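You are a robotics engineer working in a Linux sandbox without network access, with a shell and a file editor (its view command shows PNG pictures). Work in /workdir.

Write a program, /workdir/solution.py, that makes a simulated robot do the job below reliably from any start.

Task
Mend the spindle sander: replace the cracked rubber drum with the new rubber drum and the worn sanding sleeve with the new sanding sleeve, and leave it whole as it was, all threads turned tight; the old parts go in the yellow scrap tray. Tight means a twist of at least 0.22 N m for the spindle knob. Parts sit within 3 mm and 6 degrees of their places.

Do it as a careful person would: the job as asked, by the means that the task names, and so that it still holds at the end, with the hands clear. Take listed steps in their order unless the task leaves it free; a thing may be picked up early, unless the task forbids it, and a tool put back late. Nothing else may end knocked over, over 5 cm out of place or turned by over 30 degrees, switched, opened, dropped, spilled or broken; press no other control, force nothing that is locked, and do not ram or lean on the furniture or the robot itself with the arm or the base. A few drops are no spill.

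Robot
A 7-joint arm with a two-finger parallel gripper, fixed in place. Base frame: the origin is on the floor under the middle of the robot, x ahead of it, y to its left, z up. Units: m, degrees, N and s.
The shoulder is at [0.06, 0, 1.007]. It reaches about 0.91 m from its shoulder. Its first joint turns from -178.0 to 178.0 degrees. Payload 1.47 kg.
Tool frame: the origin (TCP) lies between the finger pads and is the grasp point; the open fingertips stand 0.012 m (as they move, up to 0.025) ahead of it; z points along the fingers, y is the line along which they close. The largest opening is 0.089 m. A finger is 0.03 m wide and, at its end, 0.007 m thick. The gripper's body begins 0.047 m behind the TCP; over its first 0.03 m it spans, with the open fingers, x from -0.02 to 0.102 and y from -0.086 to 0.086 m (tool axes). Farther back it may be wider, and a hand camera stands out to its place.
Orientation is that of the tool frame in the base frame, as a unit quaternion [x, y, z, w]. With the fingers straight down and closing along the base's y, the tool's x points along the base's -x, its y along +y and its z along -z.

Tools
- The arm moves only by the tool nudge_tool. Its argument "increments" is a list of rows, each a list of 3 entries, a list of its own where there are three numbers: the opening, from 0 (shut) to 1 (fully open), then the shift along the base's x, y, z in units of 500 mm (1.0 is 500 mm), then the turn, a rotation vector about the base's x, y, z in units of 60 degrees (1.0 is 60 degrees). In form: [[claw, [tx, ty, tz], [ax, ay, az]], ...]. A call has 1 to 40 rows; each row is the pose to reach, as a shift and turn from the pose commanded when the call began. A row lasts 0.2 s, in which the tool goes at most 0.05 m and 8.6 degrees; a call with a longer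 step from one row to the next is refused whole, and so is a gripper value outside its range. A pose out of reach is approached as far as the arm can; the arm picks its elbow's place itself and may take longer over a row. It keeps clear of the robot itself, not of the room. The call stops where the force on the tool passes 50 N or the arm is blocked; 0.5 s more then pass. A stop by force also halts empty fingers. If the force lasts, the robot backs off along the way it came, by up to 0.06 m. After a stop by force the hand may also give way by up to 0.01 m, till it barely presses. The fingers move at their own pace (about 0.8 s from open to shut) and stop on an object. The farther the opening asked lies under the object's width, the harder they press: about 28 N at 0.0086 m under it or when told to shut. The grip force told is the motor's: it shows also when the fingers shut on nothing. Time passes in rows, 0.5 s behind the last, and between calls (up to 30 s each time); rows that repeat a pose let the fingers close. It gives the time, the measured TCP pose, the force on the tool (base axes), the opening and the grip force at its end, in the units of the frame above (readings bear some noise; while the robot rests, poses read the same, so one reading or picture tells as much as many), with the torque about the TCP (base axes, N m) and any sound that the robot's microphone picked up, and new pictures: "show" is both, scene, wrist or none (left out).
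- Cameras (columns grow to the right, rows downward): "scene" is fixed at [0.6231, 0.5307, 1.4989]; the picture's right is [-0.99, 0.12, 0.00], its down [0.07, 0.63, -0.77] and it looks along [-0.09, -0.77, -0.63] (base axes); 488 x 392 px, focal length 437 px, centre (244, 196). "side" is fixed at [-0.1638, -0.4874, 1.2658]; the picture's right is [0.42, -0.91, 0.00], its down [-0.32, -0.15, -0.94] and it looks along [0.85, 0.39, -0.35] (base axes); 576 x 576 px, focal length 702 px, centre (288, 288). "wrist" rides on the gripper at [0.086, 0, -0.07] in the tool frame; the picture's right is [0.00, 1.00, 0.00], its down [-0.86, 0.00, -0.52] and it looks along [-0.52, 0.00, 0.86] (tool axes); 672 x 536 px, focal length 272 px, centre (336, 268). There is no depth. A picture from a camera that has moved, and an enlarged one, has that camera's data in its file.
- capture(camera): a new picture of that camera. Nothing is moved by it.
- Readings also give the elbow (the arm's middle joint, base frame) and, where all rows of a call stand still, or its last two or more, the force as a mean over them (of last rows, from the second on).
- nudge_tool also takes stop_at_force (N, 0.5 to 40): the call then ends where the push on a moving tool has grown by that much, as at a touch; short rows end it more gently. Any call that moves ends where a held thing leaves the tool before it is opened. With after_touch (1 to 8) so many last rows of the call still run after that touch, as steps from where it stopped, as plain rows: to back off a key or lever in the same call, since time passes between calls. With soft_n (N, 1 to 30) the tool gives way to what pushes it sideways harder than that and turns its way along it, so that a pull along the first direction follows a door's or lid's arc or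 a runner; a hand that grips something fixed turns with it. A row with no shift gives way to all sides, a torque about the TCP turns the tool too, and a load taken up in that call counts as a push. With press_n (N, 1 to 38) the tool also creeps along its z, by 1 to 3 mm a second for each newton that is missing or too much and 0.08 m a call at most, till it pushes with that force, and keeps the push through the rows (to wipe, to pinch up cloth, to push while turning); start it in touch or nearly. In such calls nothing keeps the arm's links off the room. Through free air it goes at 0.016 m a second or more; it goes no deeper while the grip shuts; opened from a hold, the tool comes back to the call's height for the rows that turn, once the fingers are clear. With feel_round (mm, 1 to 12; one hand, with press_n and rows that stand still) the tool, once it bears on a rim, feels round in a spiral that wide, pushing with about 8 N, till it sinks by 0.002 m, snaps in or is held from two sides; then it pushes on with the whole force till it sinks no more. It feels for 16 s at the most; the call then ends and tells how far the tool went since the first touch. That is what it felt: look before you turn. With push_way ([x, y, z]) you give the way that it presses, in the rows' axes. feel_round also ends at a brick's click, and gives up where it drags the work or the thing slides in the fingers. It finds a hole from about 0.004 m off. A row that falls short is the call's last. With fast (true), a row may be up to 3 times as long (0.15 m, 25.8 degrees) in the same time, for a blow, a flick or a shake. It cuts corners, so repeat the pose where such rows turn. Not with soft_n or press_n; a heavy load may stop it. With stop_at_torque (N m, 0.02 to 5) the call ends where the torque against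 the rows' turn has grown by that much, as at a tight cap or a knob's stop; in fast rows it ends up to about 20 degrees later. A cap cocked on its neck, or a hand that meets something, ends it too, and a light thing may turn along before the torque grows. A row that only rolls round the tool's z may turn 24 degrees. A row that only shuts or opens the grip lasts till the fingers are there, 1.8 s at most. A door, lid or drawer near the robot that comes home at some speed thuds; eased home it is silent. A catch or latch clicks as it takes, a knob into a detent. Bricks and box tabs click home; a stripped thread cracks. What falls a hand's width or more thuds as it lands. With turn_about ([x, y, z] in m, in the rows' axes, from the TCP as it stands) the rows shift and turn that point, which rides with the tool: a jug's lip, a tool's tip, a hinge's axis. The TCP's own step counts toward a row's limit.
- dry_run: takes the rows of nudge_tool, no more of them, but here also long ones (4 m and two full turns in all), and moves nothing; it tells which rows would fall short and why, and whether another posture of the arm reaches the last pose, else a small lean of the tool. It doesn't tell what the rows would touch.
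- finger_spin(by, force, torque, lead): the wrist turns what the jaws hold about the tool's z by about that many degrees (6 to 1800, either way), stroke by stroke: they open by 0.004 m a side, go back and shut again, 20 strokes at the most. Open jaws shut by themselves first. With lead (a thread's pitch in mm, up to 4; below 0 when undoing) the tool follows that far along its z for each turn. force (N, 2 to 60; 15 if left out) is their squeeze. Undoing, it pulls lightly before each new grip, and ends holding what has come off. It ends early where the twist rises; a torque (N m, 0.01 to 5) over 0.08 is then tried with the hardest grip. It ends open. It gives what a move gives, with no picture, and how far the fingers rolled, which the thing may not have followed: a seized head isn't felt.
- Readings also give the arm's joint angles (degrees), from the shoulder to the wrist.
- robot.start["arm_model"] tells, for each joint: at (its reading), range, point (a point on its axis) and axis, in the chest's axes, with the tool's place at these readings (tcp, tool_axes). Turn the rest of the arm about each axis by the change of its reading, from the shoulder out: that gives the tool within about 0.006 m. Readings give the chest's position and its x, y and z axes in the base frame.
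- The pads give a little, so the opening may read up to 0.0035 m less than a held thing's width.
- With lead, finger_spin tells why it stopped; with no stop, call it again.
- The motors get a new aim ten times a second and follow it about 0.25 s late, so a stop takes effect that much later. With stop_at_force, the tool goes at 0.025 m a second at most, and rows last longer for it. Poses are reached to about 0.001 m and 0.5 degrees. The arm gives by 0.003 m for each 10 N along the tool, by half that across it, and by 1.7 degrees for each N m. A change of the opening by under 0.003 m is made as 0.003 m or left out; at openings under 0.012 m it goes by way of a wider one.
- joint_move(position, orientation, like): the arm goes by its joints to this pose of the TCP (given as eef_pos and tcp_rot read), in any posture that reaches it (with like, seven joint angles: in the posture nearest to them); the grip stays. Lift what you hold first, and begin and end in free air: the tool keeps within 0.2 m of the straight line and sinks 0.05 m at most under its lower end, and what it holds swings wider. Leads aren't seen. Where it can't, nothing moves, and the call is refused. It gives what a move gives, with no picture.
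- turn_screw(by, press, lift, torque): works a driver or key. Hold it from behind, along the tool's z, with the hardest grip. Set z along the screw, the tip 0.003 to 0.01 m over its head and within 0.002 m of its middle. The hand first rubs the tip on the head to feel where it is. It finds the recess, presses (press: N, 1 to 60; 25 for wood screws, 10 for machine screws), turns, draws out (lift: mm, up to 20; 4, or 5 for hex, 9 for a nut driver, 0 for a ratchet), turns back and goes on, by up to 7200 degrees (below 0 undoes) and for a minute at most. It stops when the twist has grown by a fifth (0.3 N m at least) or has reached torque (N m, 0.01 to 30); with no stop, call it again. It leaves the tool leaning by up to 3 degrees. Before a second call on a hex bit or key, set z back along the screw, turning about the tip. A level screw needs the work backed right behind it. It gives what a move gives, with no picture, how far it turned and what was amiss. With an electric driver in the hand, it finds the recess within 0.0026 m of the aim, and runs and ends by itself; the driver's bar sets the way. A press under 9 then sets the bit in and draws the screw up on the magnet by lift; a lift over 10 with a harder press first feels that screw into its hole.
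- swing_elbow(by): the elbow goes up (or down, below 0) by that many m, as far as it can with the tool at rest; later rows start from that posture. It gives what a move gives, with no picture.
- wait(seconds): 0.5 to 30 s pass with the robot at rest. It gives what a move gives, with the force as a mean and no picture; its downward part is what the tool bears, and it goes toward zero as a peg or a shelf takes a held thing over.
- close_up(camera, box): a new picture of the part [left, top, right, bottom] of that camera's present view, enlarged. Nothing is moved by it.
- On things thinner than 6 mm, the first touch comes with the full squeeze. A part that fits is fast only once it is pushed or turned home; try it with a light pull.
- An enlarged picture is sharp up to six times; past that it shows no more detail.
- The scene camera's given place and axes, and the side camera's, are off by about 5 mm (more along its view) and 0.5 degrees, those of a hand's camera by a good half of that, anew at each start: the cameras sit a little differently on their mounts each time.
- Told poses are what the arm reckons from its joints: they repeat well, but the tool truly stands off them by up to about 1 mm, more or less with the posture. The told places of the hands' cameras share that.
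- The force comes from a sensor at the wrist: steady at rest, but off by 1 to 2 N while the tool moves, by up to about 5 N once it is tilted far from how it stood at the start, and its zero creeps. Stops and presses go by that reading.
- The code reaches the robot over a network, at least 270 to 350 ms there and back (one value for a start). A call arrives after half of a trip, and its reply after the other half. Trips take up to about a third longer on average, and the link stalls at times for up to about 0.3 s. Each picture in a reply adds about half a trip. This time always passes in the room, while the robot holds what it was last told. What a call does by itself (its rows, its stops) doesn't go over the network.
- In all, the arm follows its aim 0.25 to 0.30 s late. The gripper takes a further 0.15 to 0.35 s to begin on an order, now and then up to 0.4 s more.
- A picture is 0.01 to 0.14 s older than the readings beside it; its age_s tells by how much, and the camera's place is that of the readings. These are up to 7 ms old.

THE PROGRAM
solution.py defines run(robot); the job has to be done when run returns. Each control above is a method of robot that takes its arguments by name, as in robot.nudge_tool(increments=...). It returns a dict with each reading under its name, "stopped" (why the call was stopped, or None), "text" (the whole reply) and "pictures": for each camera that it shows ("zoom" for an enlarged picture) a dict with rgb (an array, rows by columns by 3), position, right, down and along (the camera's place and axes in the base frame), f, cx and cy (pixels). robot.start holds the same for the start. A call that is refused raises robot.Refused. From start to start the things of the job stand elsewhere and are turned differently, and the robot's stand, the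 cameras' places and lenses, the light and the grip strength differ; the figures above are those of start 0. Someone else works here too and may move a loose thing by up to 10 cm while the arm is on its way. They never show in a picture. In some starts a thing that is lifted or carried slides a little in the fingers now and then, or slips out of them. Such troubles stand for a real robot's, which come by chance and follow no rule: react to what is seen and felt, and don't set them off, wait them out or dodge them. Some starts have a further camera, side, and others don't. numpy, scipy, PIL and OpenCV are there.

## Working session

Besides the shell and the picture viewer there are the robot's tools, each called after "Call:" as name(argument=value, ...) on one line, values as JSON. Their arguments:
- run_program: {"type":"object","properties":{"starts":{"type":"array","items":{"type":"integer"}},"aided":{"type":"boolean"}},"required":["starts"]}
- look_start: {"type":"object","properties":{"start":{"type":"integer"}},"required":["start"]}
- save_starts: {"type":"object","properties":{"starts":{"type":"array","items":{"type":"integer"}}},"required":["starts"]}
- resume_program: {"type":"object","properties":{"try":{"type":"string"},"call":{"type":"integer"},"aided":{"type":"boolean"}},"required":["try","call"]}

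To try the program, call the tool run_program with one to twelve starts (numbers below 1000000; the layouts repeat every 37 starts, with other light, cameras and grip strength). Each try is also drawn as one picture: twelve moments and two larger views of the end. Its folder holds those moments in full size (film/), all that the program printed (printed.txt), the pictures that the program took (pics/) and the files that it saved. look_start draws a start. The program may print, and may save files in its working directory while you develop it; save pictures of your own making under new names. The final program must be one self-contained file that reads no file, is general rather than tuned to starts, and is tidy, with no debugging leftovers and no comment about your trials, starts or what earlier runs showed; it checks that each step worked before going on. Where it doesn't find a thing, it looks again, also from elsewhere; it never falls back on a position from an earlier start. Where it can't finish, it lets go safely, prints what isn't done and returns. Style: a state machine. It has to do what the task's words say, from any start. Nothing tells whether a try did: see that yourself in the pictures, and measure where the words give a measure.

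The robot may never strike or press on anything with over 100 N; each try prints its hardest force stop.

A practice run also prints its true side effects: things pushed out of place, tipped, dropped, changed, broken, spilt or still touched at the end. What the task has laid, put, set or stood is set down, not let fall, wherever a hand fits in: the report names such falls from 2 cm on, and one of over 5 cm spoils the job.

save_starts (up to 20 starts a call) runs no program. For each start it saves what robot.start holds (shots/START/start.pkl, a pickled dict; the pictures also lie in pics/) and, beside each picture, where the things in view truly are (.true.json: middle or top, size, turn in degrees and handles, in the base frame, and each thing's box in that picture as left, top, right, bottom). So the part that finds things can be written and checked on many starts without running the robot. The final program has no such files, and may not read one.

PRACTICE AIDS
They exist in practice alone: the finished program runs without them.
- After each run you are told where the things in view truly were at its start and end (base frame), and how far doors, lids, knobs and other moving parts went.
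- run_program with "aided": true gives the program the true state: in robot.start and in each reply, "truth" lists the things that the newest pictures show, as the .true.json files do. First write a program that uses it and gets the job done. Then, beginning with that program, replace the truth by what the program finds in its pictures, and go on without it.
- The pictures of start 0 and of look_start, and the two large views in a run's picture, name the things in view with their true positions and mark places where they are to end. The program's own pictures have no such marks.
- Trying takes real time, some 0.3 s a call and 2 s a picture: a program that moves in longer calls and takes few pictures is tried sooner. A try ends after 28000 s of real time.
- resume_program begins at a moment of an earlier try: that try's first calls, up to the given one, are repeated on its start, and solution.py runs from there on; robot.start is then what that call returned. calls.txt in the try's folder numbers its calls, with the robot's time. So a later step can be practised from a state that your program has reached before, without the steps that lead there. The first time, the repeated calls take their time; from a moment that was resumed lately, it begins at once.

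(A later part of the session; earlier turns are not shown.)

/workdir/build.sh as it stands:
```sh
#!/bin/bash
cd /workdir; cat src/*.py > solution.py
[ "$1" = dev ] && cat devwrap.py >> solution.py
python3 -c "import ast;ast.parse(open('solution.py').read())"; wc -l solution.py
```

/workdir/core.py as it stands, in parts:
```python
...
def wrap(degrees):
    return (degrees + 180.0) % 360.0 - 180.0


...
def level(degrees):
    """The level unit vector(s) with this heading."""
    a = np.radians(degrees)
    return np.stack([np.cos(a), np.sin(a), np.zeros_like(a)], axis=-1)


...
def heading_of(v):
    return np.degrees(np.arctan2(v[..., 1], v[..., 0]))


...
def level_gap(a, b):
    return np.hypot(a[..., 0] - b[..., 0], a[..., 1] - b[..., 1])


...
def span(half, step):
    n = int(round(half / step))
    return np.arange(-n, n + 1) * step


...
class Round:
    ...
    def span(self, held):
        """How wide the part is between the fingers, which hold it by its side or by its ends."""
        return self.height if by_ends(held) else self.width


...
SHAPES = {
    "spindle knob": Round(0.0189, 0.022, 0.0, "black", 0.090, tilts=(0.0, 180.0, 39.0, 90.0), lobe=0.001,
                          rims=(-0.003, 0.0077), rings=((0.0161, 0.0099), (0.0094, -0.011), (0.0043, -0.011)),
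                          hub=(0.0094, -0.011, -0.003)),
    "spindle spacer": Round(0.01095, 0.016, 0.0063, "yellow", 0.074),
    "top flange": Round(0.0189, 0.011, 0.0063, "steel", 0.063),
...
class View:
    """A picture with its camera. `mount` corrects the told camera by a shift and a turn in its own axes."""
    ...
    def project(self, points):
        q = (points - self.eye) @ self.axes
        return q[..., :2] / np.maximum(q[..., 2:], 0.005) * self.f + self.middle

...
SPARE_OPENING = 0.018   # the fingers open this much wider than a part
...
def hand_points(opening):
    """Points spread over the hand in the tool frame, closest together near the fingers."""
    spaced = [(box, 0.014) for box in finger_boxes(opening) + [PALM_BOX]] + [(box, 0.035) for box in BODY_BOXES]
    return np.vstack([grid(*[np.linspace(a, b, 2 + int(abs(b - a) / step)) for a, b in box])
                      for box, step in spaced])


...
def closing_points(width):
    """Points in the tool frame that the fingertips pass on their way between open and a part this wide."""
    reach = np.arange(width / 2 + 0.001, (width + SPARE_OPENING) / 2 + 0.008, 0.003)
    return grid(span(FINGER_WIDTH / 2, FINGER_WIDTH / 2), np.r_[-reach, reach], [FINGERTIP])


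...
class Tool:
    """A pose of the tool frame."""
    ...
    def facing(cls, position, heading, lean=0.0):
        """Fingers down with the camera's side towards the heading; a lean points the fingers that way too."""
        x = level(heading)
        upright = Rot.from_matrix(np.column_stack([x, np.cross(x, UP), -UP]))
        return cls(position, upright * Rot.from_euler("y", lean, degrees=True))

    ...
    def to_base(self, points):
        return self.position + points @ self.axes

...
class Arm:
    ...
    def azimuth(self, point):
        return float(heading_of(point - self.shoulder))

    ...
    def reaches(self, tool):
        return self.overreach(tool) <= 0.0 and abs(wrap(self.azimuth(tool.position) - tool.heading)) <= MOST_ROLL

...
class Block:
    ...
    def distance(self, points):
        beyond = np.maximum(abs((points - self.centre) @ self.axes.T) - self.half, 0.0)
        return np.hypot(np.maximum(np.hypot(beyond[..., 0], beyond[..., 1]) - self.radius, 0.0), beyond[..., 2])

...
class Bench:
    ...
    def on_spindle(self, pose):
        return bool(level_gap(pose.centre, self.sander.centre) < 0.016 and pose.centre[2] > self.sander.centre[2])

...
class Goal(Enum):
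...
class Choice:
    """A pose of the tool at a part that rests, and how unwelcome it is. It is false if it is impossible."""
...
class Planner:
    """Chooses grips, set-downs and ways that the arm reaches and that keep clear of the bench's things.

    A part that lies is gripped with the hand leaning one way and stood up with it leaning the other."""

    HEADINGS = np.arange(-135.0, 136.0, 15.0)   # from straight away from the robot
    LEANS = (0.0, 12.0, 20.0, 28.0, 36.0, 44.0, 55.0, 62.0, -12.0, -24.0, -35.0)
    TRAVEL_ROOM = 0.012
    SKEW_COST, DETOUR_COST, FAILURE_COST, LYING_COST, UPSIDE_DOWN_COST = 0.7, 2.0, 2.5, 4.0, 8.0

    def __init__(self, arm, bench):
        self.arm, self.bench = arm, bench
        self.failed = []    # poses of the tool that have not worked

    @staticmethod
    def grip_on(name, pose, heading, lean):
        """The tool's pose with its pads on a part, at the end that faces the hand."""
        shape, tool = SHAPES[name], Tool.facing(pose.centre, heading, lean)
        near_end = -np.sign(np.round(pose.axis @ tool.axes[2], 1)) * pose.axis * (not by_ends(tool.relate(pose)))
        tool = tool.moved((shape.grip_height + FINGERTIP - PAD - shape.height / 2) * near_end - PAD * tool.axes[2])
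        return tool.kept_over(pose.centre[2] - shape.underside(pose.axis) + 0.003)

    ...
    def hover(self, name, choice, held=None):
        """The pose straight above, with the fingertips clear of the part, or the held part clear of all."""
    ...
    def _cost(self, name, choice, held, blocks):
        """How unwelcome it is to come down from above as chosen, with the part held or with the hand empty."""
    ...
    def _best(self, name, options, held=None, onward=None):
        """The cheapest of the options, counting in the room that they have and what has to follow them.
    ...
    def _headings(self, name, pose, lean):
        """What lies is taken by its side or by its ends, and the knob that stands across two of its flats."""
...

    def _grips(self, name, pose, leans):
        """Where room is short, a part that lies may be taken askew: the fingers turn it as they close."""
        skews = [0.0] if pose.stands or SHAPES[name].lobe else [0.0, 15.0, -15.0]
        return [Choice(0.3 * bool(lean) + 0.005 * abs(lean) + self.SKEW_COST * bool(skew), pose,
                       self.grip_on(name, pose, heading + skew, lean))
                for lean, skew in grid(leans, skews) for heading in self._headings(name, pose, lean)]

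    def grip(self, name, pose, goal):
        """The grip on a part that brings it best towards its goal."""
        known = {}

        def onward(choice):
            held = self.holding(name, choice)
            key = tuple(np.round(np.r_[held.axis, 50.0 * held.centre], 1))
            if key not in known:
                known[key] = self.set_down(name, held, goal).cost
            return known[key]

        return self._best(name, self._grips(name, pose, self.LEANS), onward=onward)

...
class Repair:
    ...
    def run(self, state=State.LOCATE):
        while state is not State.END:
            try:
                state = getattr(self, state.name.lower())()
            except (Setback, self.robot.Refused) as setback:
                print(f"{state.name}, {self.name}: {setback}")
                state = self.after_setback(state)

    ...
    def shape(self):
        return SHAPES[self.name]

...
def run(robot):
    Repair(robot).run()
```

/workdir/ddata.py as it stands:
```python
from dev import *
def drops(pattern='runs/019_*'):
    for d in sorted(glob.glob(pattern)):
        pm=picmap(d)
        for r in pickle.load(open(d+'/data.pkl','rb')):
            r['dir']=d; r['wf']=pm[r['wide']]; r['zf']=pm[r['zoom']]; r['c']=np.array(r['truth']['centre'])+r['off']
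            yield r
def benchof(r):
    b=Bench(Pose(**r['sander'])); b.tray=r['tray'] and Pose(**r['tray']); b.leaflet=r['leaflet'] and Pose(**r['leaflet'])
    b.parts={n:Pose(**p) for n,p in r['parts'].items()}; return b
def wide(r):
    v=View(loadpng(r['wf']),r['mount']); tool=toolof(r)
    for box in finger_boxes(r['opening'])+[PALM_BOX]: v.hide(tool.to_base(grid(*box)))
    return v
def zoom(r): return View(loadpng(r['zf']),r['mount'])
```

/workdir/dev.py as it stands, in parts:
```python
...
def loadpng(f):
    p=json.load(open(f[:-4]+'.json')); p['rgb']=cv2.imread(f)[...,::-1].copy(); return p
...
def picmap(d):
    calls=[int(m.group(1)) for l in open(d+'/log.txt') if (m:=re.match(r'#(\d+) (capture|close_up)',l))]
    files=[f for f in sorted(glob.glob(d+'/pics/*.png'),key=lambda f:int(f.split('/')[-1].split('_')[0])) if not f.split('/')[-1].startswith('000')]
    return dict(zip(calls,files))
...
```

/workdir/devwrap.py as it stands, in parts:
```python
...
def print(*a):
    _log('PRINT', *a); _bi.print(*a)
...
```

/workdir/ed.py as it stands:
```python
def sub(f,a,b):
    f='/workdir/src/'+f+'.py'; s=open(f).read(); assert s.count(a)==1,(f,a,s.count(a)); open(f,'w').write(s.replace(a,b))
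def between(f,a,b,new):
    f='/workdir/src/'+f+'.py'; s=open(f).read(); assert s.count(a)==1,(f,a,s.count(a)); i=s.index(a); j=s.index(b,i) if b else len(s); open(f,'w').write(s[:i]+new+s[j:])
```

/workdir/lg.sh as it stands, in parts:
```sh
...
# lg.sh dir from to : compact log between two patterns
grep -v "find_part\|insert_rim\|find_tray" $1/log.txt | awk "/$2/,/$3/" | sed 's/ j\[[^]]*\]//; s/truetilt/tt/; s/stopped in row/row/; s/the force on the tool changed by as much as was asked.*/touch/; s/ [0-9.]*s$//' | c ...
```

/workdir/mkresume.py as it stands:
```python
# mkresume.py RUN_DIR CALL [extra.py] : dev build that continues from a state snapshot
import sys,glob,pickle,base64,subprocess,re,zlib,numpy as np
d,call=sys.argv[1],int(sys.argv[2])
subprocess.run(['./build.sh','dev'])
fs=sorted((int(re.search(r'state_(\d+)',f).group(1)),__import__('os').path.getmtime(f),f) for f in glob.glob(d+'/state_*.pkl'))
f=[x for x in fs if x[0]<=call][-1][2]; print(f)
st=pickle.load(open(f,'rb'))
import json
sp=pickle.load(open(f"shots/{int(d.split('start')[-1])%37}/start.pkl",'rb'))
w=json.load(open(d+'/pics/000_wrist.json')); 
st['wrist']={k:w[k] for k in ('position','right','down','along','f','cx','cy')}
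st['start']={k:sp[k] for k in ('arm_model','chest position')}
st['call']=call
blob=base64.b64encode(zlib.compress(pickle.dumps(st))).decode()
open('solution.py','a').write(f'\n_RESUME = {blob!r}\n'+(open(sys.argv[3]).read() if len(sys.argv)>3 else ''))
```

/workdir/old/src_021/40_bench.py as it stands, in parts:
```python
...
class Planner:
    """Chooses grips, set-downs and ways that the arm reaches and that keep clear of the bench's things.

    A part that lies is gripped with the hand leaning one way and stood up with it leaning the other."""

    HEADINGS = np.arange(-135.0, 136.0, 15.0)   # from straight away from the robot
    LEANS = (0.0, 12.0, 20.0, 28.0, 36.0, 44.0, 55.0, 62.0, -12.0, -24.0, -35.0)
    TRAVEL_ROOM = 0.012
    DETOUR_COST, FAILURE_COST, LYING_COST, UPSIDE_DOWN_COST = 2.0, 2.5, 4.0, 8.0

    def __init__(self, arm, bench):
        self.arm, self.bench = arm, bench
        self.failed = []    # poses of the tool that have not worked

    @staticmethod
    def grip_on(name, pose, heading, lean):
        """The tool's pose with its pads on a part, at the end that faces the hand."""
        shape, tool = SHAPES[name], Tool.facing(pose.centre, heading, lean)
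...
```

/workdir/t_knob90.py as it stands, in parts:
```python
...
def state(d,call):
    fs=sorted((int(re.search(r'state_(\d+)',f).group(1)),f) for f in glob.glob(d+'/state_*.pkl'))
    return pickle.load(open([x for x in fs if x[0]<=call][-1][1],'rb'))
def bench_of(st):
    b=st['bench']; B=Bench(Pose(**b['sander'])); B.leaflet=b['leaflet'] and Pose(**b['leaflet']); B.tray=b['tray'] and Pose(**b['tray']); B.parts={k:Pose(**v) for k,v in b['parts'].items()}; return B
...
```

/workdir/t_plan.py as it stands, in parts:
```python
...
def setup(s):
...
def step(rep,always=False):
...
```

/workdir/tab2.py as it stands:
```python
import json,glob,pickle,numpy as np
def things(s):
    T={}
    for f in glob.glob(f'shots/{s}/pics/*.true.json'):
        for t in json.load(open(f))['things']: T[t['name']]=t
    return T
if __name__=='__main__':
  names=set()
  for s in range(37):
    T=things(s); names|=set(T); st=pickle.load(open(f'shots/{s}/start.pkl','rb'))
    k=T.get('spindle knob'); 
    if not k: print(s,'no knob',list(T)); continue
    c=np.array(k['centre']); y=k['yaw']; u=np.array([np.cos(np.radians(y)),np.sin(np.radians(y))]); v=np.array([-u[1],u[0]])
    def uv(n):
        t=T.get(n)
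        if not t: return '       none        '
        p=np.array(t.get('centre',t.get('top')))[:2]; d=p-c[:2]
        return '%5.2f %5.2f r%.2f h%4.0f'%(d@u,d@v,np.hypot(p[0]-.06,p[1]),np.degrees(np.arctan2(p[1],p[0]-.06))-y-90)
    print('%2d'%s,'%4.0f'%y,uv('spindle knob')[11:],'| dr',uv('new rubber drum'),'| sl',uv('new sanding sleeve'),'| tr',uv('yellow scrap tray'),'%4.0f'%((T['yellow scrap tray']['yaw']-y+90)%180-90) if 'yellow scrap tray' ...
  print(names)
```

```bash
cd /workdir && for s in 145 146 148; do echo "--- $s"; awk '/PLACE, spindle knob: it slipped/,0' runs/028_start$s/log.txt | grep "^== PICK\|PLAN\|knob s0.[3-9]" | sed 's/truetilt/tt/' | cut -c1-170 | head -7; done; cat fl.py
```

```text
--- 145
   M25 v[39] measure_resting spindle knob s0.50 c1.00 at[0.056  0.6874 0.7512] d[-0.4  0.9  0. ] tilt180.0 dt0.0 spin36 err[ 1.  -0.6  0.2] tt 180 0.1s
== PICK spindle knob t=258.5 next call 40
   PLAN grip costinf Choice(cost=inf, pose=None, tool=None) 0.1s
   M29 v[44] measure_resting spindle knob s0.31 c1.00 at[0.0548 0.6872 0.7512] d[-0.3  0.1  0. ] tilt0.0 dt0.0 spin-22 err[-0.2 -0.8  0.2] tt 180 0.2s
   M30 v[44] measure_resting spindle knob s0.50 c1.00 at[0.0555 0.6877 0.7512] d[0.4 0.6 0. ] tilt180.0 dt0.0 spin-24 err[ 0.5 -0.3  0.2] tt 180 0.2s
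== PICK spindle knob t=267.6 next call 45
   PLAN grip costinf Choice(cost=inf, pose=None, tool=None) 0.1s
--- 146
   M178 v[313] measure_resting spindle knob s0.32 c0.99 at[0.8215 0.1165 0.7585] d[-8.5  2.6  0. ] tilt90.0 dt90.6 spin91 err[ -10.5 -240.5    7.5] tt 180 0.4s
   M182 v[314] measure_resting spindle knob s0.32 c0.97 at[0.8215 0.1166 0.7585] d[ 8.7 -3.2  0. ] tilt90.0 dt90.7 spin91 err[ -10.5 -240.4    7.5] tt 180 0.4s
   M186 v[314] measure_resting spindle knob s0.44 c0.94 at[0.7645 0.1148 0.8425] d[12.5 -3.4  0. ] tilt90.0 dt90.1 spin90 err[ -67.5 -242.2   91.5] tt 180 0.3s
   M294 v[348] measure_resting spindle knob s0.30 c1.00 at[0.7135 0.1899 0.8425] d[ 8.8 14.6  0. ] tilt90.0 dt31.3 spin-31 err[-118.5 -167.1   91.5] tt 180 0.6s
   M350 v[371] measure_resting spindle knob s0.40 c1.00 at[0.8305 0.3565 0.7506] d[2.4 0.5 0. ] tilt180.0 dt0.0 spin-6 err[-1.5 -0.5 -0.4] tt 180 0.2s
   M358 v[373] measure_resting spindle knob s0.42 c1.00 at[0.8305 0.3565 0.7506] d[-3.8  0.4  0. ] tilt180.0 dt0.0 spin54 err[-1.5 -0.5 -0.4] tt 180 0.2s
== PICK spindle knob t=971.3 next call 376
--- 148
   M130 v[279] measure_resting spindle knob s0.30 c0.69 at[ 0.5583 -0.1887  0.7602] d[5.6 8.6 0. ] tilt90.0 dt13.0 spin13 err[ -0.7  25.3 -82.8] tt 90 0.6s
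   M134 v[279] measure_resting spindle knob s0.34 c1.00 at[ 0.5574 -0.2149  0.8442] d[ 0.4 -0.2  0. ] tilt90.0 dt167.3 spin-167 err[-1.6 -0.9  1.2] tt 90 0.6s
   M221 v[307] measure_resting spindle knob s0.36 c0.97 at[ 0.5575 -0.2141  0.8442] d[0.1 0.1 0. ] tilt90.0 dt167.5 spin-167 err[-1.5 -0.1  1.2] tt 90 0.6s
== PICK spindle knob t=825.6 next call 311
   PLAN grip costinf Choice(cost=inf, pose=None, tool=None) 0.1s
   M248 v[319] measure_resting spindle knob s0.37 c1.00 at[ 0.5574 -0.2149  0.8442] d[-0.2 -0.2  0. ] tilt90.0 dt167.3 spin-167 err[-1.6 -0.9  1.2] tt 90 0.7s
   M301 v[336] measure_resting spindle knob s0.37 c0.99 at[ 0.5575 -0.2144  0.8442] d[0.3 0.2 0. ] tilt90.0 dt167.3 spin-167 err[-1.5 -0.4  1.2] tt 90 0.6s
# fl.py DIR : montage of the best close-ups that ended each search
import sys,re,cv2,numpy as np
d=sys.argv[1]; best=None; ims=[]; st=''
for l in open(d+'/log.txt'):
    if l.startswith('== '):
        if st=='SEARCH' and best and l.split()[1]=='PICK': ims.append(best)
        st=l.split()[1]; name=' '.join(l.split()[2:-4]); best=None
    m=re.match(r'\s+M(\d+) v\S+ measure_\w+ (.*) s([\d.]+) c',l)
    if m and st=='SEARCH' and m.group(2)==name and (not best or float(m.group(3))>best[0]): best=(float(m.group(3)),int(m.group(1)))
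print(ims); T=[cv2.resize(cv2.imread(f'{d}/m{k:03d}.jpg'),(268,214)) for _,k in ims[:8]]
T+=[T[0]*0]*(-len(T)%4); cv2.imwrite('v/a.jpg',np.vstack([np.hstack(T[i:i+4]) for i in range(0,len(T),4)]))
```

```bash
cd /workdir && cat > t_why.py <<'EOF'
from t_plan import *
from t_knob90 import state,bench_of
CASES=(('runs/028_start145',39),('runs/028_start146',375),('runs/028_start148',310),('runs/024_start129',163))
def load(d,call):
    st=state(d,call); rep=setup(int(d.split('start')[1])%37); b=rep.bench=bench_of(st); rep.planner=Planner(rep.arm,b)
    rep.steps=[(n,Goal[g]) for n,g in st['steps']][:1]; return rep
if __name__=='__main__':
  for d,call in CASES[:3]:
    rep=load(d,call); b,pl,arm,n=rep.bench,rep.planner,rep.arm,rep.name; p=b.parts[n]; e=p.centre-b.sander.centre
    print(d,f'u{e@level(b.sander.spin):.3f} v{e@level(b.sander.spin+90):.3f} dist{level_gap(p.centre,arm.shoulder):.3f} ax-az{wrap(heading_of(p.axis)-arm.azimuth(p.centre)):.0f} tilt{p.tilt:.0f}')
    blocks=b.blocks(without=[n])
    for lean in sorted(pl.LEANS):
        o=f'{lean:5.0f} '
        for h in np.arange(-135,136,15):
            t=pl.grip_on(n,p,arm.azimuth(p.centre)+h,lean); c=Choice(0,p,t)
            k=pl._cost(n,c,None,blocks)
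            o+='   R ' if not(arm.reaches(t) and arm.reaches(pl.hover(n,c))) else '   x ' if k==np.inf else f'{k:5.1f}'
        print(o)
EOF
OMP_NUM_THREADS=1 python3 t_why.py
```

```text
runs/028_start145 u-0.187 v-0.050 dist0.688 ax-az-90 tilt180
  -35    x    x    x    x    R    R    R    R    R    R    R    R    R    R    R    x    x    x    x 
  -24    x    x    x    x    R    R    R    R    R    R    R    R    R    R    R    x    x    x    x 
  -12    x    x    x    x    x    R    R    R    R    R    R    R    R    R    x    x    x    x    x 
    0    x    x    x    x    x    x    x    x    x    x    x    x    x    x    x    x    x    x    x 
   12    R    R    x    x    x    x    x    x    x    x    x    x    x    x    x    x    x    R    R 
   20    R    R    R    x    x    x    x    x    x    x    x    x    x    x    x    x    R    R    R 
   28    R    R    R    x    x    x    x    x    x    x    x    x    x    x    x    x    R    R    R 
   36    R    R    R    x    x    x    x    x    x    x    x    x    x    x    x    x    R    R    R 
   44    R    R    R    R    x    x    x    x    x    x    x    x    x    x    x    R    R    R    R 
   55    R    R    R    R    x    x    x    x    x    x    x    x    x    x    x    R    R    R    R 
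   62    R    R    R    R    x    x    x    x    x    x    x    x    x    x    x    R    R    R    R 
runs/028_start146 u-0.198 v0.155 dist0.849 ax-az-25 tilt180
  -35    R    R    R    R    R    R    R    R    R    R    R    R    R    R    R    R    R    R    R 
  -24    R    R    R    R    R    R    R    R    R    R    R    R    R    R    R    R    R    R    R 
  -12    R    R    R    R    R    R    R    R    R    R    R    R    R    R    R    R    R    R    R 
    0    R    R    R    R    R    R    R    R    R    R    R    R    R    R    R    R    R    R    R 
   12    R    R    R    R    R    R    R    R    R    R    R    R    R    R    R    R    R    R    R 
   20    R    R    R    R    R    R    R    R    R    R    R    R    R    R    R    R    R    R    R 
   28    R    R    R    R    R    R    R    R    R    R    R    R    R    R    R    R    R    R    R 
   36    R    R    R    R    R    R    R    R    R    R    R    R    R    R    R    R    R    R    R 
   44    R    R    R    R    R    R    R    R    x    x    x    R    R    R    R    R    R    R    R 
   55    R    R    R    R    R    R    R    x    x    x    x    x    R    R    R    R    R    R    R 
   62    R    R    R    R    R    R    R    x    x    x    x    x    R    R    R    R    R    R    R 
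runs/028_start148 u0.016 v-0.028 dist0.542 ax-az-144 tilt90
  -35    x    x    x    x    x    x    x    x    R    R    R    x    x    x    x    x    x    x    x 
  -24    x    x    x    x    x    x    x    x    x    x    x    x    x    x    x    x    x    x    x 
  -12    x    x    x    x    x    x    x    x    x    x    x    x    x    x    x    x    x    x    x 
    0    x    x    x    x    x    x    x    x    x    x    x    x    x    x    x    x    x    x    x 
   12    x    x    x    x    x    x    x    x    x   0.8  0.5   x    x    x    x    x    x    x    x 
   20    x    x    x    x    x    x    x    x    x   0.9  0.5   x    x    x    x    x    x    x    x 
   28    x    x    x    x    x    x    x    x    x   0.9  0.4   x    x    x    x    x    x    x    x 
   36    x    x    x    x    x    x    x    x    x   0.9  0.4   x    x    x    x    x    x    x    x 
   44    x    x    x    x    x    x    x    x    x   0.9  0.4   x    x    x    x    x    x    x    x 
   55    R    x    x    x    x    x    x    x    x   0.8  0.3   x    x    x    x    x    x    x    R 
   62    R    x    x    x    x    x    x    x    x   0.7  0.3   x    x    x    x    x    x    x    R 
```

```bash
cd /workdir && cat > t_why2.py <<'EOF'
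from t_why import *
rep=load(*CASES[0]); b,pl,arm,n=rep.bench,rep.planner,rep.arm,rep.name; p=b.parts[n]
print(b.tray, p); e=p.centre-b.tray.centre; print(e@level(b.tray.spin), e@level(b.tray.spin+90))
blocks=b.blocks(without=[n])
for h in np.arange(-90,91,15):
    t=pl.grip_on(n,p,arm.azimuth(p.centre)+h,0); w=rep.shape.width
    print(h,[(i,round(k.distance(t.to_base(hand_points(w+SPARE_OPENING))).min(),4),round(k.distance(t.to_base(closing_points(w))).min(),4)) for i,k in enumerate(blocks) if k.distance(np.vstack([t.to_base(hand_points(w+SPARE_OPENING)),t.to_base(closing_points(w))])).min()<0.3*k.room])
EOF
OMP_NUM_THREADS=1 python3 t_why2.py; cp runs/028_start145/m025.jpg v/a.jpg
```

```text
Pose(centre=array([0.03200355, 0.77515473, 0.77015784]), axis=array([0., 0., 1.]), spin=np.float64(-38.887656177175174)) Pose(centre=array([0.05598468, 0.68740483, 0.75115784]), axis=array([ 1.2246468e-16,  0.0000000e+00, -1.0000000e+00]), spin=np.float64(35.798989635720325))
0.0737553785358453 -0.053247383409950826
-90 [(11, np.float64(0.0), np.float64(0.0))]
-75 [(11, np.float64(0.0), np.float64(0.0))]
-60 [(11, np.float64(0.0), np.float64(0.0))]
-45 [(11, np.float64(0.0045), np.float64(0.0))]
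-30 [(10, np.float64(0.0), np.float64(0.0)), (11, np.float64(0.0034), np.float64(0.0))]
-15 [(10, np.float64(0.0), np.float64(0.0022)), (11, np.float64(0.0016), np.float64(0.0))]
0 [(10, np.float64(0.0), np.float64(0.0)), (11, np.float64(0.0), np.float64(0.0))]
15 [(10, np.float64(0.0), np.float64(0.0)), (11, np.float64(0.0), np.float64(0.0019))]
30 [(10, np.float64(0.0), np.float64(0.0)), (11, np.float64(0.0022), np.float64(0.0))]
45 [(10, np.float64(0.0039), np.float64(0.0006)), (11, np.float64(0.0039), np.float64(0.0006))]
60 [(11, np.float64(0.0), np.float64(0.0))]
75 [(11, np.float64(0.0), np.float64(0.0001))]
90 [(11, np.float64(0.0), np.float64(0.0))]
```

View /workdir/v/a.jpg

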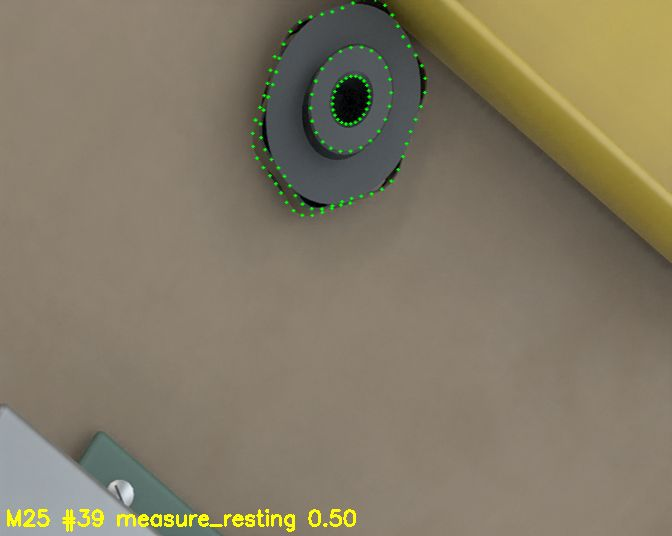

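```bash
cd /workdir && python3 - <<'EOF'
from ed import *
between('40_bench','''    def _grips(''','''    def grip(self''','''    def _grips(self, name, pose, leans, cramped=False):
        """Where room is short, a part may be taken off the pads' middle, or askew: the fingers turn it as they close."""
        shape, skews, offsets = SHAPES[name], [0.0], [0.0]
        if cramped and not self.bench.on_spindle(pose):
            offsets = span(0.008, 0.008)
            if shape.lobe or not pose.stands:
                skews = span(15.0 if shape.height > shape.width else 30.0, 15.0)
        return [Choice(0.3 * bool(lean) + 0.005 * abs(lean) + 0.05 * abs(skew) + 0.8 * bool(offset), pose,
                       self.grip_on(name, pose, heading + skew, lean, offset))
                for lean, skew, offset in grid(leans, skews, offsets) for heading in self._headings(name, pose, lean)]

''')
sub('40_bench','''self._best(name, self._grips(name, pose, self.LEANS), onward=onward)''','''self._best(name, self._grips(name, pose, self.LEANS, cramped=True), onward=onward)''')
sub('40_bench','''    SKEW_COST, DETOUR_COST, FAILURE_COST, LYING_COST, UPSIDE_DOWN_COST = 0.7, 2.0, 2.5, 4.0, 8.0
''','''    DETOUR_COST, FAILURE_COST, LYING_COST, UPSIDE_DOWN_COST = 2.0, 2.5, 4.0, 8.0
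''')
sub('40_bench','''    def grip_on(name, pose, heading, lean):
        """The tool's pose with its pads on a part, at the end that faces the hand."""
        shape, tool = SHAPES[name], Tool.facing(pose.centre, heading, lean)
''','''    def grip_on(name, pose, heading, lean, offset=0.0):
        """The tool's pose with its pads on a part, at the end that faces the hand."""
        shape, tool = SHAPES[name], Tool.facing(pose.centre + offset * level(heading), heading, lean)
''')
sub('40_bench','cramped=False):','all_ways=False):')
sub('40_bench','if cramped and','if all_ways and')
sub('40_bench','cramped=True','all_ways=True')
sub('40_bench','''"""Where room is short, a part may be taken off the pads' middle, or askew: the fingers turn it as they close."""''','''"""The grips on a part. All ways include those off the pads' middle, and those askew that turn the part."""''')
EOF
./build.sh; cat > t_case.py <<'EOF'
from t_why import *
for c in CASES+(('runs/026_start139',301),('runs/024_start131',193)):
    rep=load(*c); out=f'{c} {rep.name}'
    try:
        for i in range(5):
            if rep.steps: out+=step(rep,True)
    except Setback as e: out+=f' FAIL {e}'
    print(out)
EOF
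OMP_NUM_THREADS=1 python3 t_case.py
```

```text
1811 solution.py
('runs/028_start145', 39) spindle knob | spindle  r114 l0>l0 t180 c9.59,8.25 3.9s (-0.18,-0.13) | spindle  r135 l-35>l55 t90 c4.75,4.28 8.2s (-0.18,-0.13) | spindle  r74 l-35>l55 t0 c0.49,0.00 2.2s (-0.18,-0.13)
('runs/028_start146', 375) spindle knob FAIL there is no room to grip
('runs/028_start148', 310) spindle knob | spindle  r-37 l62>l-28 t0 c4.02,2.05 7.2s (0.06,-0.05) | spindle  r15 l0>l0 t0 c0.03,0.03 0.3s
('runs/024_start129', 163) spindle knob | spindle  r-31 l55>l-35 t0 c2.03,0.09 3.5s (0.00,-0.15)
('runs/026_start139', 301) top flange | top flan r0 l-12>l62 t0 c3.05,2.62 7.6s (0.06,0.05) | top flan r-75 l0>l0 t0 c0.01,0.01 0.4s
('runs/024_start131', 193) worn sanding sleeve | worn san r-119 l0E>l0 t90 c0.50,0.32 0.5s
```

```bash
cd /workdir && cat > /tmp/x.py <<'EOF'
def _main(rep, state):
    rep.steps = rep.steps[:1]; rep.inspected = True; rep.run(state)
EOF
python3 mkresume.py runs/028_start145 36 /tmp/x.py
```

```text
1957 solution.py
runs/028_start145/state_0036_search.pkl
```

Call:
resume_program(try="runs/028_start145", call=36, aided=true)

```text
start 145: the program ran to its end; ended at 4186 s after 1279 calls; force stops 0; side effects: none; picture: runs/029_start145/film.png
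truly, at the start (base frame, m): new rubber drum middle [0.188, 0.476, 0.77], turned 112.0 degrees; new sanding sleeve middle [0.428, 0.453, 0.77], turned -32.0 degrees; top flange middle [0.223, 0.59, 0.892], turned -45.0 degrees; spindle spacer middle [0.223, 0.59, 0.906], turned -45.0 degrees; spindle knob middle [0.223, 0.59, 0.925], turned -45.0 degrees; worn sanding sleeve middle [0.223, 0.59, 0.857], turned -45.0 degrees; yellow scrap tray top [0.03, 0.779, 0.744], turned -39.0 degrees
truly, at the end (base frame, m): new rubber drum middle [0.188, 0.476, 0.77], turned 112.0 degrees; new sanding sleeve middle [0.428, 0.453, 0.77], turned -32.0 degrees; top flange middle [0.223, 0.59, 0.892], turned -45.0 degrees; spindle spacer middle [0.223, 0.59, 0.906], turned -45.0 degrees; spindle knob middle [0.004, 0.629, 0.759], turned -69.0 degrees; worn sanding sleeve middle [0.223, 0.59, 0.857], turned -45.0 degrees; yellow scrap tray top [0.03, 0.779, 0.744], turned -39.0 degrees
The spindle knob has slid in the fingers.
VERIFY, spindle knob: it is not where it was thought to be
SEARCH, spindle knob: it is not to be seen
PICK, spindle knob: it is not where it was thought to be
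PICK, spindle knob: it is not where it was thought to be
SEARCH, spindle knob: it is not to be seen
PICK, spindle knob: it is not where it was thought to be
SEARCH, spindle knob: it is not to be seen
SEARCH, spindle knob: it is not to be seen
SEARCH, spindle knob: it is not to be seen
SEARCH, spindle knob: it is not to be seen
SEARCH, spindle knob: it is not to be seen
PICK, spindle knob: it is not where it was thought to be
Not done: the spindle knob is not set aside.
```

```bash
cd /workdir && grep -n "^==" runs/028_start148/log.txt | awk '/PLACE spindle knob/{n++} n>=2' | head -4; python3 mkresume.py runs/028_start148 310 /tmp/x.py
```

```text
464:== PLACE spindle knob t=671.7 next call 263
469:== RECOVER spindle knob t=676.4 next call 264
472:== SEARCH spindle knob t=679.1 next call 266
664:== PICK spindle knob t=825.6 next call 311
1957 solution.py
runs/028_start148/state_0310_recover.pkl
```

Call:
resume_program(try="runs/028_start148", call=310, aided=true)

```text
start 148: the program ran to its end; ended at 1261 s after 115 calls; force stops 0; side effects: none; picture: runs/030_start148/film.png
truly, at the start (base frame, m): new rubber drum middle [0.431, -0.288, 0.77], turned -67.0 degrees; new sanding sleeve middle [0.488, -0.411, 0.77], turned -141.0 degrees; top flange middle [0.59, -0.223, 0.892], turned -135.0 degrees; spindle spacer middle [0.59, -0.223, 0.906], turned -135.0 degrees; spindle knob middle [0.59, -0.223, 0.925], turned -135.0 degrees; worn sanding sleeve middle [0.59, -0.223, 0.857], turned -135.0 degrees; yellow scrap tray top [0.708, -0.027, 0.744], turned -129.0 degrees
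truly, at the end (base frame, m): new rubber drum middle [0.59, -0.223, 0.857], turned -54.0 degrees; new sanding sleeve middle [0.591, -0.223, 0.857], turned -123.0 degrees; top flange middle [0.59, -0.223, 0.892], turned -133.0 degrees; spindle spacer middle [0.59, -0.223, 0.906], turned -134.0 degrees; spindle knob middle [0.59, -0.223, 0.925], turned 57.0 degrees; cracked rubber drum middle [0.681, -0.004, 0.774], turned -120.0 degrees; worn sanding sleeve middle [0.735, -0.046, 0.774], turned -118.0 degrees; yellow scrap tray top [0.708, -0.027, 0.744], turned -129.0 degrees
The spindle knob has slid in the fingers.
The spindle knob is fitted on the spindle.
```

```bash
cd /workdir && grep -v "find_tray" runs/029_start145/log.txt | sed 's/ j\[[^]]*\]//; s/truetilt/tt/; s/stopped in row/row/; s/the force on the tool changed by as much as was asked.*/touch/; s/ [0-9.]*s$//' | awk '/== PICK spindle/,/VERIFY, spindle knob: it/' | grep "PRINT\|^==\|PLAN\|MOVED\|STOP\|measure_" | cut -c1-230 | head -44
```

```text
== PICK spindle knob t=258.5 next call 40
   PLAN grip cost9.55 at[0.056 0.687 0.751] tilt180 roll114 lean0
   M7 v[43] measure_resting spindle knob s0.42 c1.00 at[0.0562 0.6871 0.7512] d[ 0.3 -0.2  0. ] tilt180.0 dt0.0 spin37 err[ 1.2 -0.9  0.2] tt 180
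   PLAN grip cost9.22 at[0.056 0.687 0.751] tilt180 roll129 lean0
   M9 v[46] measure_resting spindle knob s0.43 c1.00 at[0.0558 0.6872 0.7512] d[-0.4  0.1  0. ] tilt180.0 dt0.0 spin37 err[ 0.8 -0.8  0.2] tt 180
   PLAN grip cost9.27 at[0.056 0.687 0.751] tilt180 roll129 lean0
   M10 v[53] measure_held spindle knob s0.33 c1.00 at[0.0558 0.6869 0.7505] d[ 0.1 -0.3 -0.7] tilt178.5 dt1.4 spin20 err[ 0.8 -1.1 -0.5] tt 180 TRUEHELD[-0.9 -0.6 16.5] held[ 0.   0.  16.5] meas[ 0.2  0.2 17.2]
== LIFT spindle knob t=297.9 next call 54
   M11 v[55] measure_held spindle knob s0.34 c1.00 at[0.0539 0.6885 0.825 ] d[-2.1  1.8 -2.5] tilt177.9 dt0.6 spin33 err[-1.1  0.5 -3. ] tt 180 TRUEHELD[-1.2 -0.6 16.5] held[ 0.   0.2 16.5] meas[-2.5  0.1 19.7]
== PLACE spindle knob t=302.8 next call 56
   PLAN set_down cost8.25 at[0.004 0.626 0.751] tilt180 roll90 lean0
   M14 v[58] measure_held spindle knob s0.34 c1.00 at[0.0015 0.6248 0.8256] d[-2.6 -1.1 -2.1] tilt177.9 dt0.6 spin77 err[-1.5 -1.2 -2.4] tt 180 TRUEHELD[-0.3 -0.2 16.7] held[ 0.   0.2 16.5] meas[-2.4  1.1 19.3]
PRINT The spindle knob has slid in the fingers.
   PLAN set_down cost8.24 at[0.004 0.626 0.751] tilt180 roll90 lean1
#63 322.3 nudge_ 4 {'stop_at_force': 3.0} p[0.0062, 0.6267, 0.7679] h5 l0.6 F[-0.2, -0.3, 0.8] Tz0.0 op0.0367 g27.5 STOP row 3: touch
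== VERIFY spindle knob t=323.9 next call 65
   M17 v[67] measure_resting spindle knob s0.45 c1.00 at[0.0064 0.626  0.7512] d[2.2 0.5 0. ] tilt180.0 dt0.0 spin80 err[ 1.4 -1.   0.2] tt 180
== PICK spindle knob t=325.8 next call 68
   PLAN grip cost4.73 at[0.006 0.626 0.751] tilt180 roll74 lean-35
   M19 v[89] measure_resting spindle knob s0.36 c1.00 at[0.0064 0.6262 0.7512] d[-0.   0.2  0. ] tilt180.0 dt0.0 spin80 err[ 1.4 -0.8  0.2] tt 180
   PLAN grip cost4.71 at[0.006 0.626 0.751] tilt180 roll74 lean-35
   M20 v[114] measure_held spindle knob s0.28 c0.94 at[0.0076 0.6253 0.7507] d[ 0.9 -0.8 -0.6] tilt178.9 dt1.1 spin115 err[ 1.6 -0.7 -0.3] tt 179 TRUEHELD[ 6.2 -0.3 21.1] held[ 6.2  0.  20.9] meas[ 7.1  1.  21. ]
== LIFT spindle knob t=373.1 next call 115
   M21 v[116] measure_held spindle knob s0.32 c1.00 at[0.0071 0.6245 0.8275] d[ 0.4 -0.3  0. ] tilt178.5 dt0.5 spin117 err[ 2.1 -0.5 -0.5] tt 179 TRUEHELD[ 5.8  0.2 21. ] held[ 6.2  1.  20.9] meas[ 7.3  1.5 20.8]
== PLACE spindle knob t=377.9 next call 117
   PLAN set_down cost4.24 at[0.004 0.626 0.759] tilt90 roll77 lean55
   M24 v[120] measure_held spindle knob s0.22 c0.92 at[0.0118 0.6261 0.8213] d[  7.3   0.5 -15.9] tilt79.3 dt9.6 spin117 err[  7.8   0.1 -13.7] tt 90 TRUEHELD[ 5.5  0.4 22.3] held[ 6.2  1.  20.9] meas[-1.9  3.  35.9]
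   PLAN set_down cost4.24 at[0.004 0.626 0.759] tilt90 roll77 lean55
#124 397.8 nudge_ 20 {'stop_at_force': 3.0} p[-0.0153, 0.6199, 0.7672] h20 l54.9 F[-0.2, 0.0, 0.6] Tz-0.01 op0.038 g28.3 STOP row 20: touch
== VERIFY spindle knob t=399.2 next call 126
   M27 v[128] measure_resting spindle knob s0.24 c0.56 at[0.0048 0.6286 0.7591] d[0.6 3.  0. ] tilt90.0 dt0.5 spin81 err[ 0.8 -0.4  0.1] tt 90
PRINT VERIFY, spindle knob: it is not where it was thought to be
== PICK spindle knob t=1124.3 next call 348
   PLAN grip cost4.50 at[0.236 0.535 0.843] tilt90 roll2 lean0
   M688 v[371] measure_resting spindle knob s0.07 c0.19 at[0.2215 0.5222 0.8431] d[-15.  -12.4   0. ] tilt90.0 dt64.7 spin134 err[ 217.5 -106.8   84.1] tt 90
PRINT PICK, spindle knob: it is not where it was thought to be
== RECOVER spindle knob t=1178.2 next call 372
== SEARCH spindle knob t=1181.4 next call 374
   M689 v[379] measure_resting spindle knob s0.11 c1.00 at[0.1396 0.3559 0.7512] d[3.8 5.  0. ] tilt0.0 dt0.0 spin18 err[ 135.6 -273.1   -7.8] tt 90
   M690 v[379] measure_resting spindle knob s0.11 c1.00 at[0.1361 0.353  0.7512] d[0.4 2.  0. ] tilt180.0 dt0.0 spin-7 err[ 132.1 -276.    -7.8] tt 90
   M691 v[379] measure_resting spindle knob s0.15 c1.00 at[0.1385 0.3526 0.7546] d[ 1.3 -0.1  0. ] tilt39.0 dt74.7 spin167 err[ 134.5 -276.4   -4.4] tt 90
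   M692 v[379] measure_resting spindle knob s0.31 c1.00 at[0.1432 0.3451 0.7591] d[ 4.1 -9.7  0. ] tilt90.0 dt36.9 spin-37 err[ 1.392e+02 -2.839e+02  1.000e-01] tt 90
   M693 v[380] measure_resting spindle knob s0.13 c1.00 at[0.1606 0.3253 0.7512] d[-2.9 -3.4  0. ] tilt0.0 dt0.0 spin-7 err[ 156.6 -303.7   -7.8] tt 90
   M694 v[380] measure_resting spindle knob s0.11 c1.00 at[0.1583 0.3221 0.7512] d[-5.1 -6.5  0. ] tilt180.0 dt0.0 spin-6 err[ 154.3 -306.9   -7.8] tt 90
```

```bash
cd /workdir && grep "SIGHT" runs/029_start145/log.txt | sed -n 2,9p | cut -c1-230; python3 - <<'EOF'
from t_knob90 import *
d='runs/029_start145'; pm=picmap(d); st=state(d,131); c=np.array([0.004,0.629,0.759])
log=open(d+'/log.txt').read()
calls=[int(x) for x in re.findall(r'SIGHT v(\d+) spindle knob',log) if 128<int(x)<200]; calls=sorted(set(calls))
ims=[cv2.resize(cv2.imread(d+'/m027.jpg'),(480,384))]
T=[]
for k in calls[:4]:
    v=View(loadpng(pm[k]),st['mount']); x,y=v.project(c).astype(int); im=cv2.copyMakeBorder(v.rgb,400,400,400,400,0)[y+360:y+440,x+360:x+440]
    T.append(cv2.resize((255*(im/255.)**.6).astype(np.uint8),(192,192),interpolation=cv2.INTER_CUBIC)[...,::-1])
cv2.imwrite('v/a.jpg',np.hstack([ims[0],np.vstack([np.hstack(T[:2]),np.hstack(T[2:])])]))
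EOF
```

```text
   SIGHT v132 spindle knob [(0.17, [-0.001, 0.622, 0.751], 0)] true ([0.004, 0.629, 0.759], 90) 0.5s
   SIGHT v132 spindle knob [(0.3, [0.004, 0.629, 0.759], 90), (0.18, [0.119, 0.59, 0.843], 90), (0.18, [0.014, 0.486, 0.759], 90), (0.16, [0.078, 0.423, 0.759], 90)] true ([0.004, 0.629, 0.759], 90) 1.0s
   SIGHT v140 spindle knob [(0.2, [0.236, 0.703, 0.835], 0), (0.17, [0.007, 0.63, 0.751], 0), (0.17, [0.002, 0.478, 0.751], 0)] true ([0.004, 0.629, 0.759], 90) 0.5s
   SIGHT v140 spindle knob [(0.35, [0.005, 0.629, 0.759], 90), (0.2, [0.237, 0.699, 0.843], 90), (0.19, [-0.012, 0.484, 0.759], 90)] true ([0.004, 0.629, 0.759], 90) 1.1s
   SIGHT v149 spindle knob [(0.19, [0.011, 0.471, 0.751], 0), (0.18, [0.001, 0.628, 0.751], 0)] true ([0.004, 0.629, 0.759], 90) 0.3s
   SIGHT v149 spindle knob [(0.26, [0.004, 0.63, 0.759], 90), (0.22, [0.002, 0.498, 0.759], 90), (0.17, [0.024, 0.477, 0.759], 90), (0.16, [0.047, 0.451, 0.759], 90)] true ([0.004, 0.629, 0.759], 90) 0.9s
   SIGHT v158 spindle knob [(0.19, [0.227, 0.702, 0.835], 0), (0.19, [0.007, 0.63, 0.751], 0), (0.17, [-0.012, 0.493, 0.751], 0)] true ([0.004, 0.629, 0.759], 90) 0.4s
   SIGHT v158 spindle knob [(0.34, [0.005, 0.629, 0.759], 90), (0.17, [0.136, 0.832, 0.759], 90), (0.17, [0.226, 0.709, 0.843], 90), (0.16, [0.21, 0.709, 0.843], 90)] true ([0.004, 0.629, 0.759], 90) 1.0s
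```

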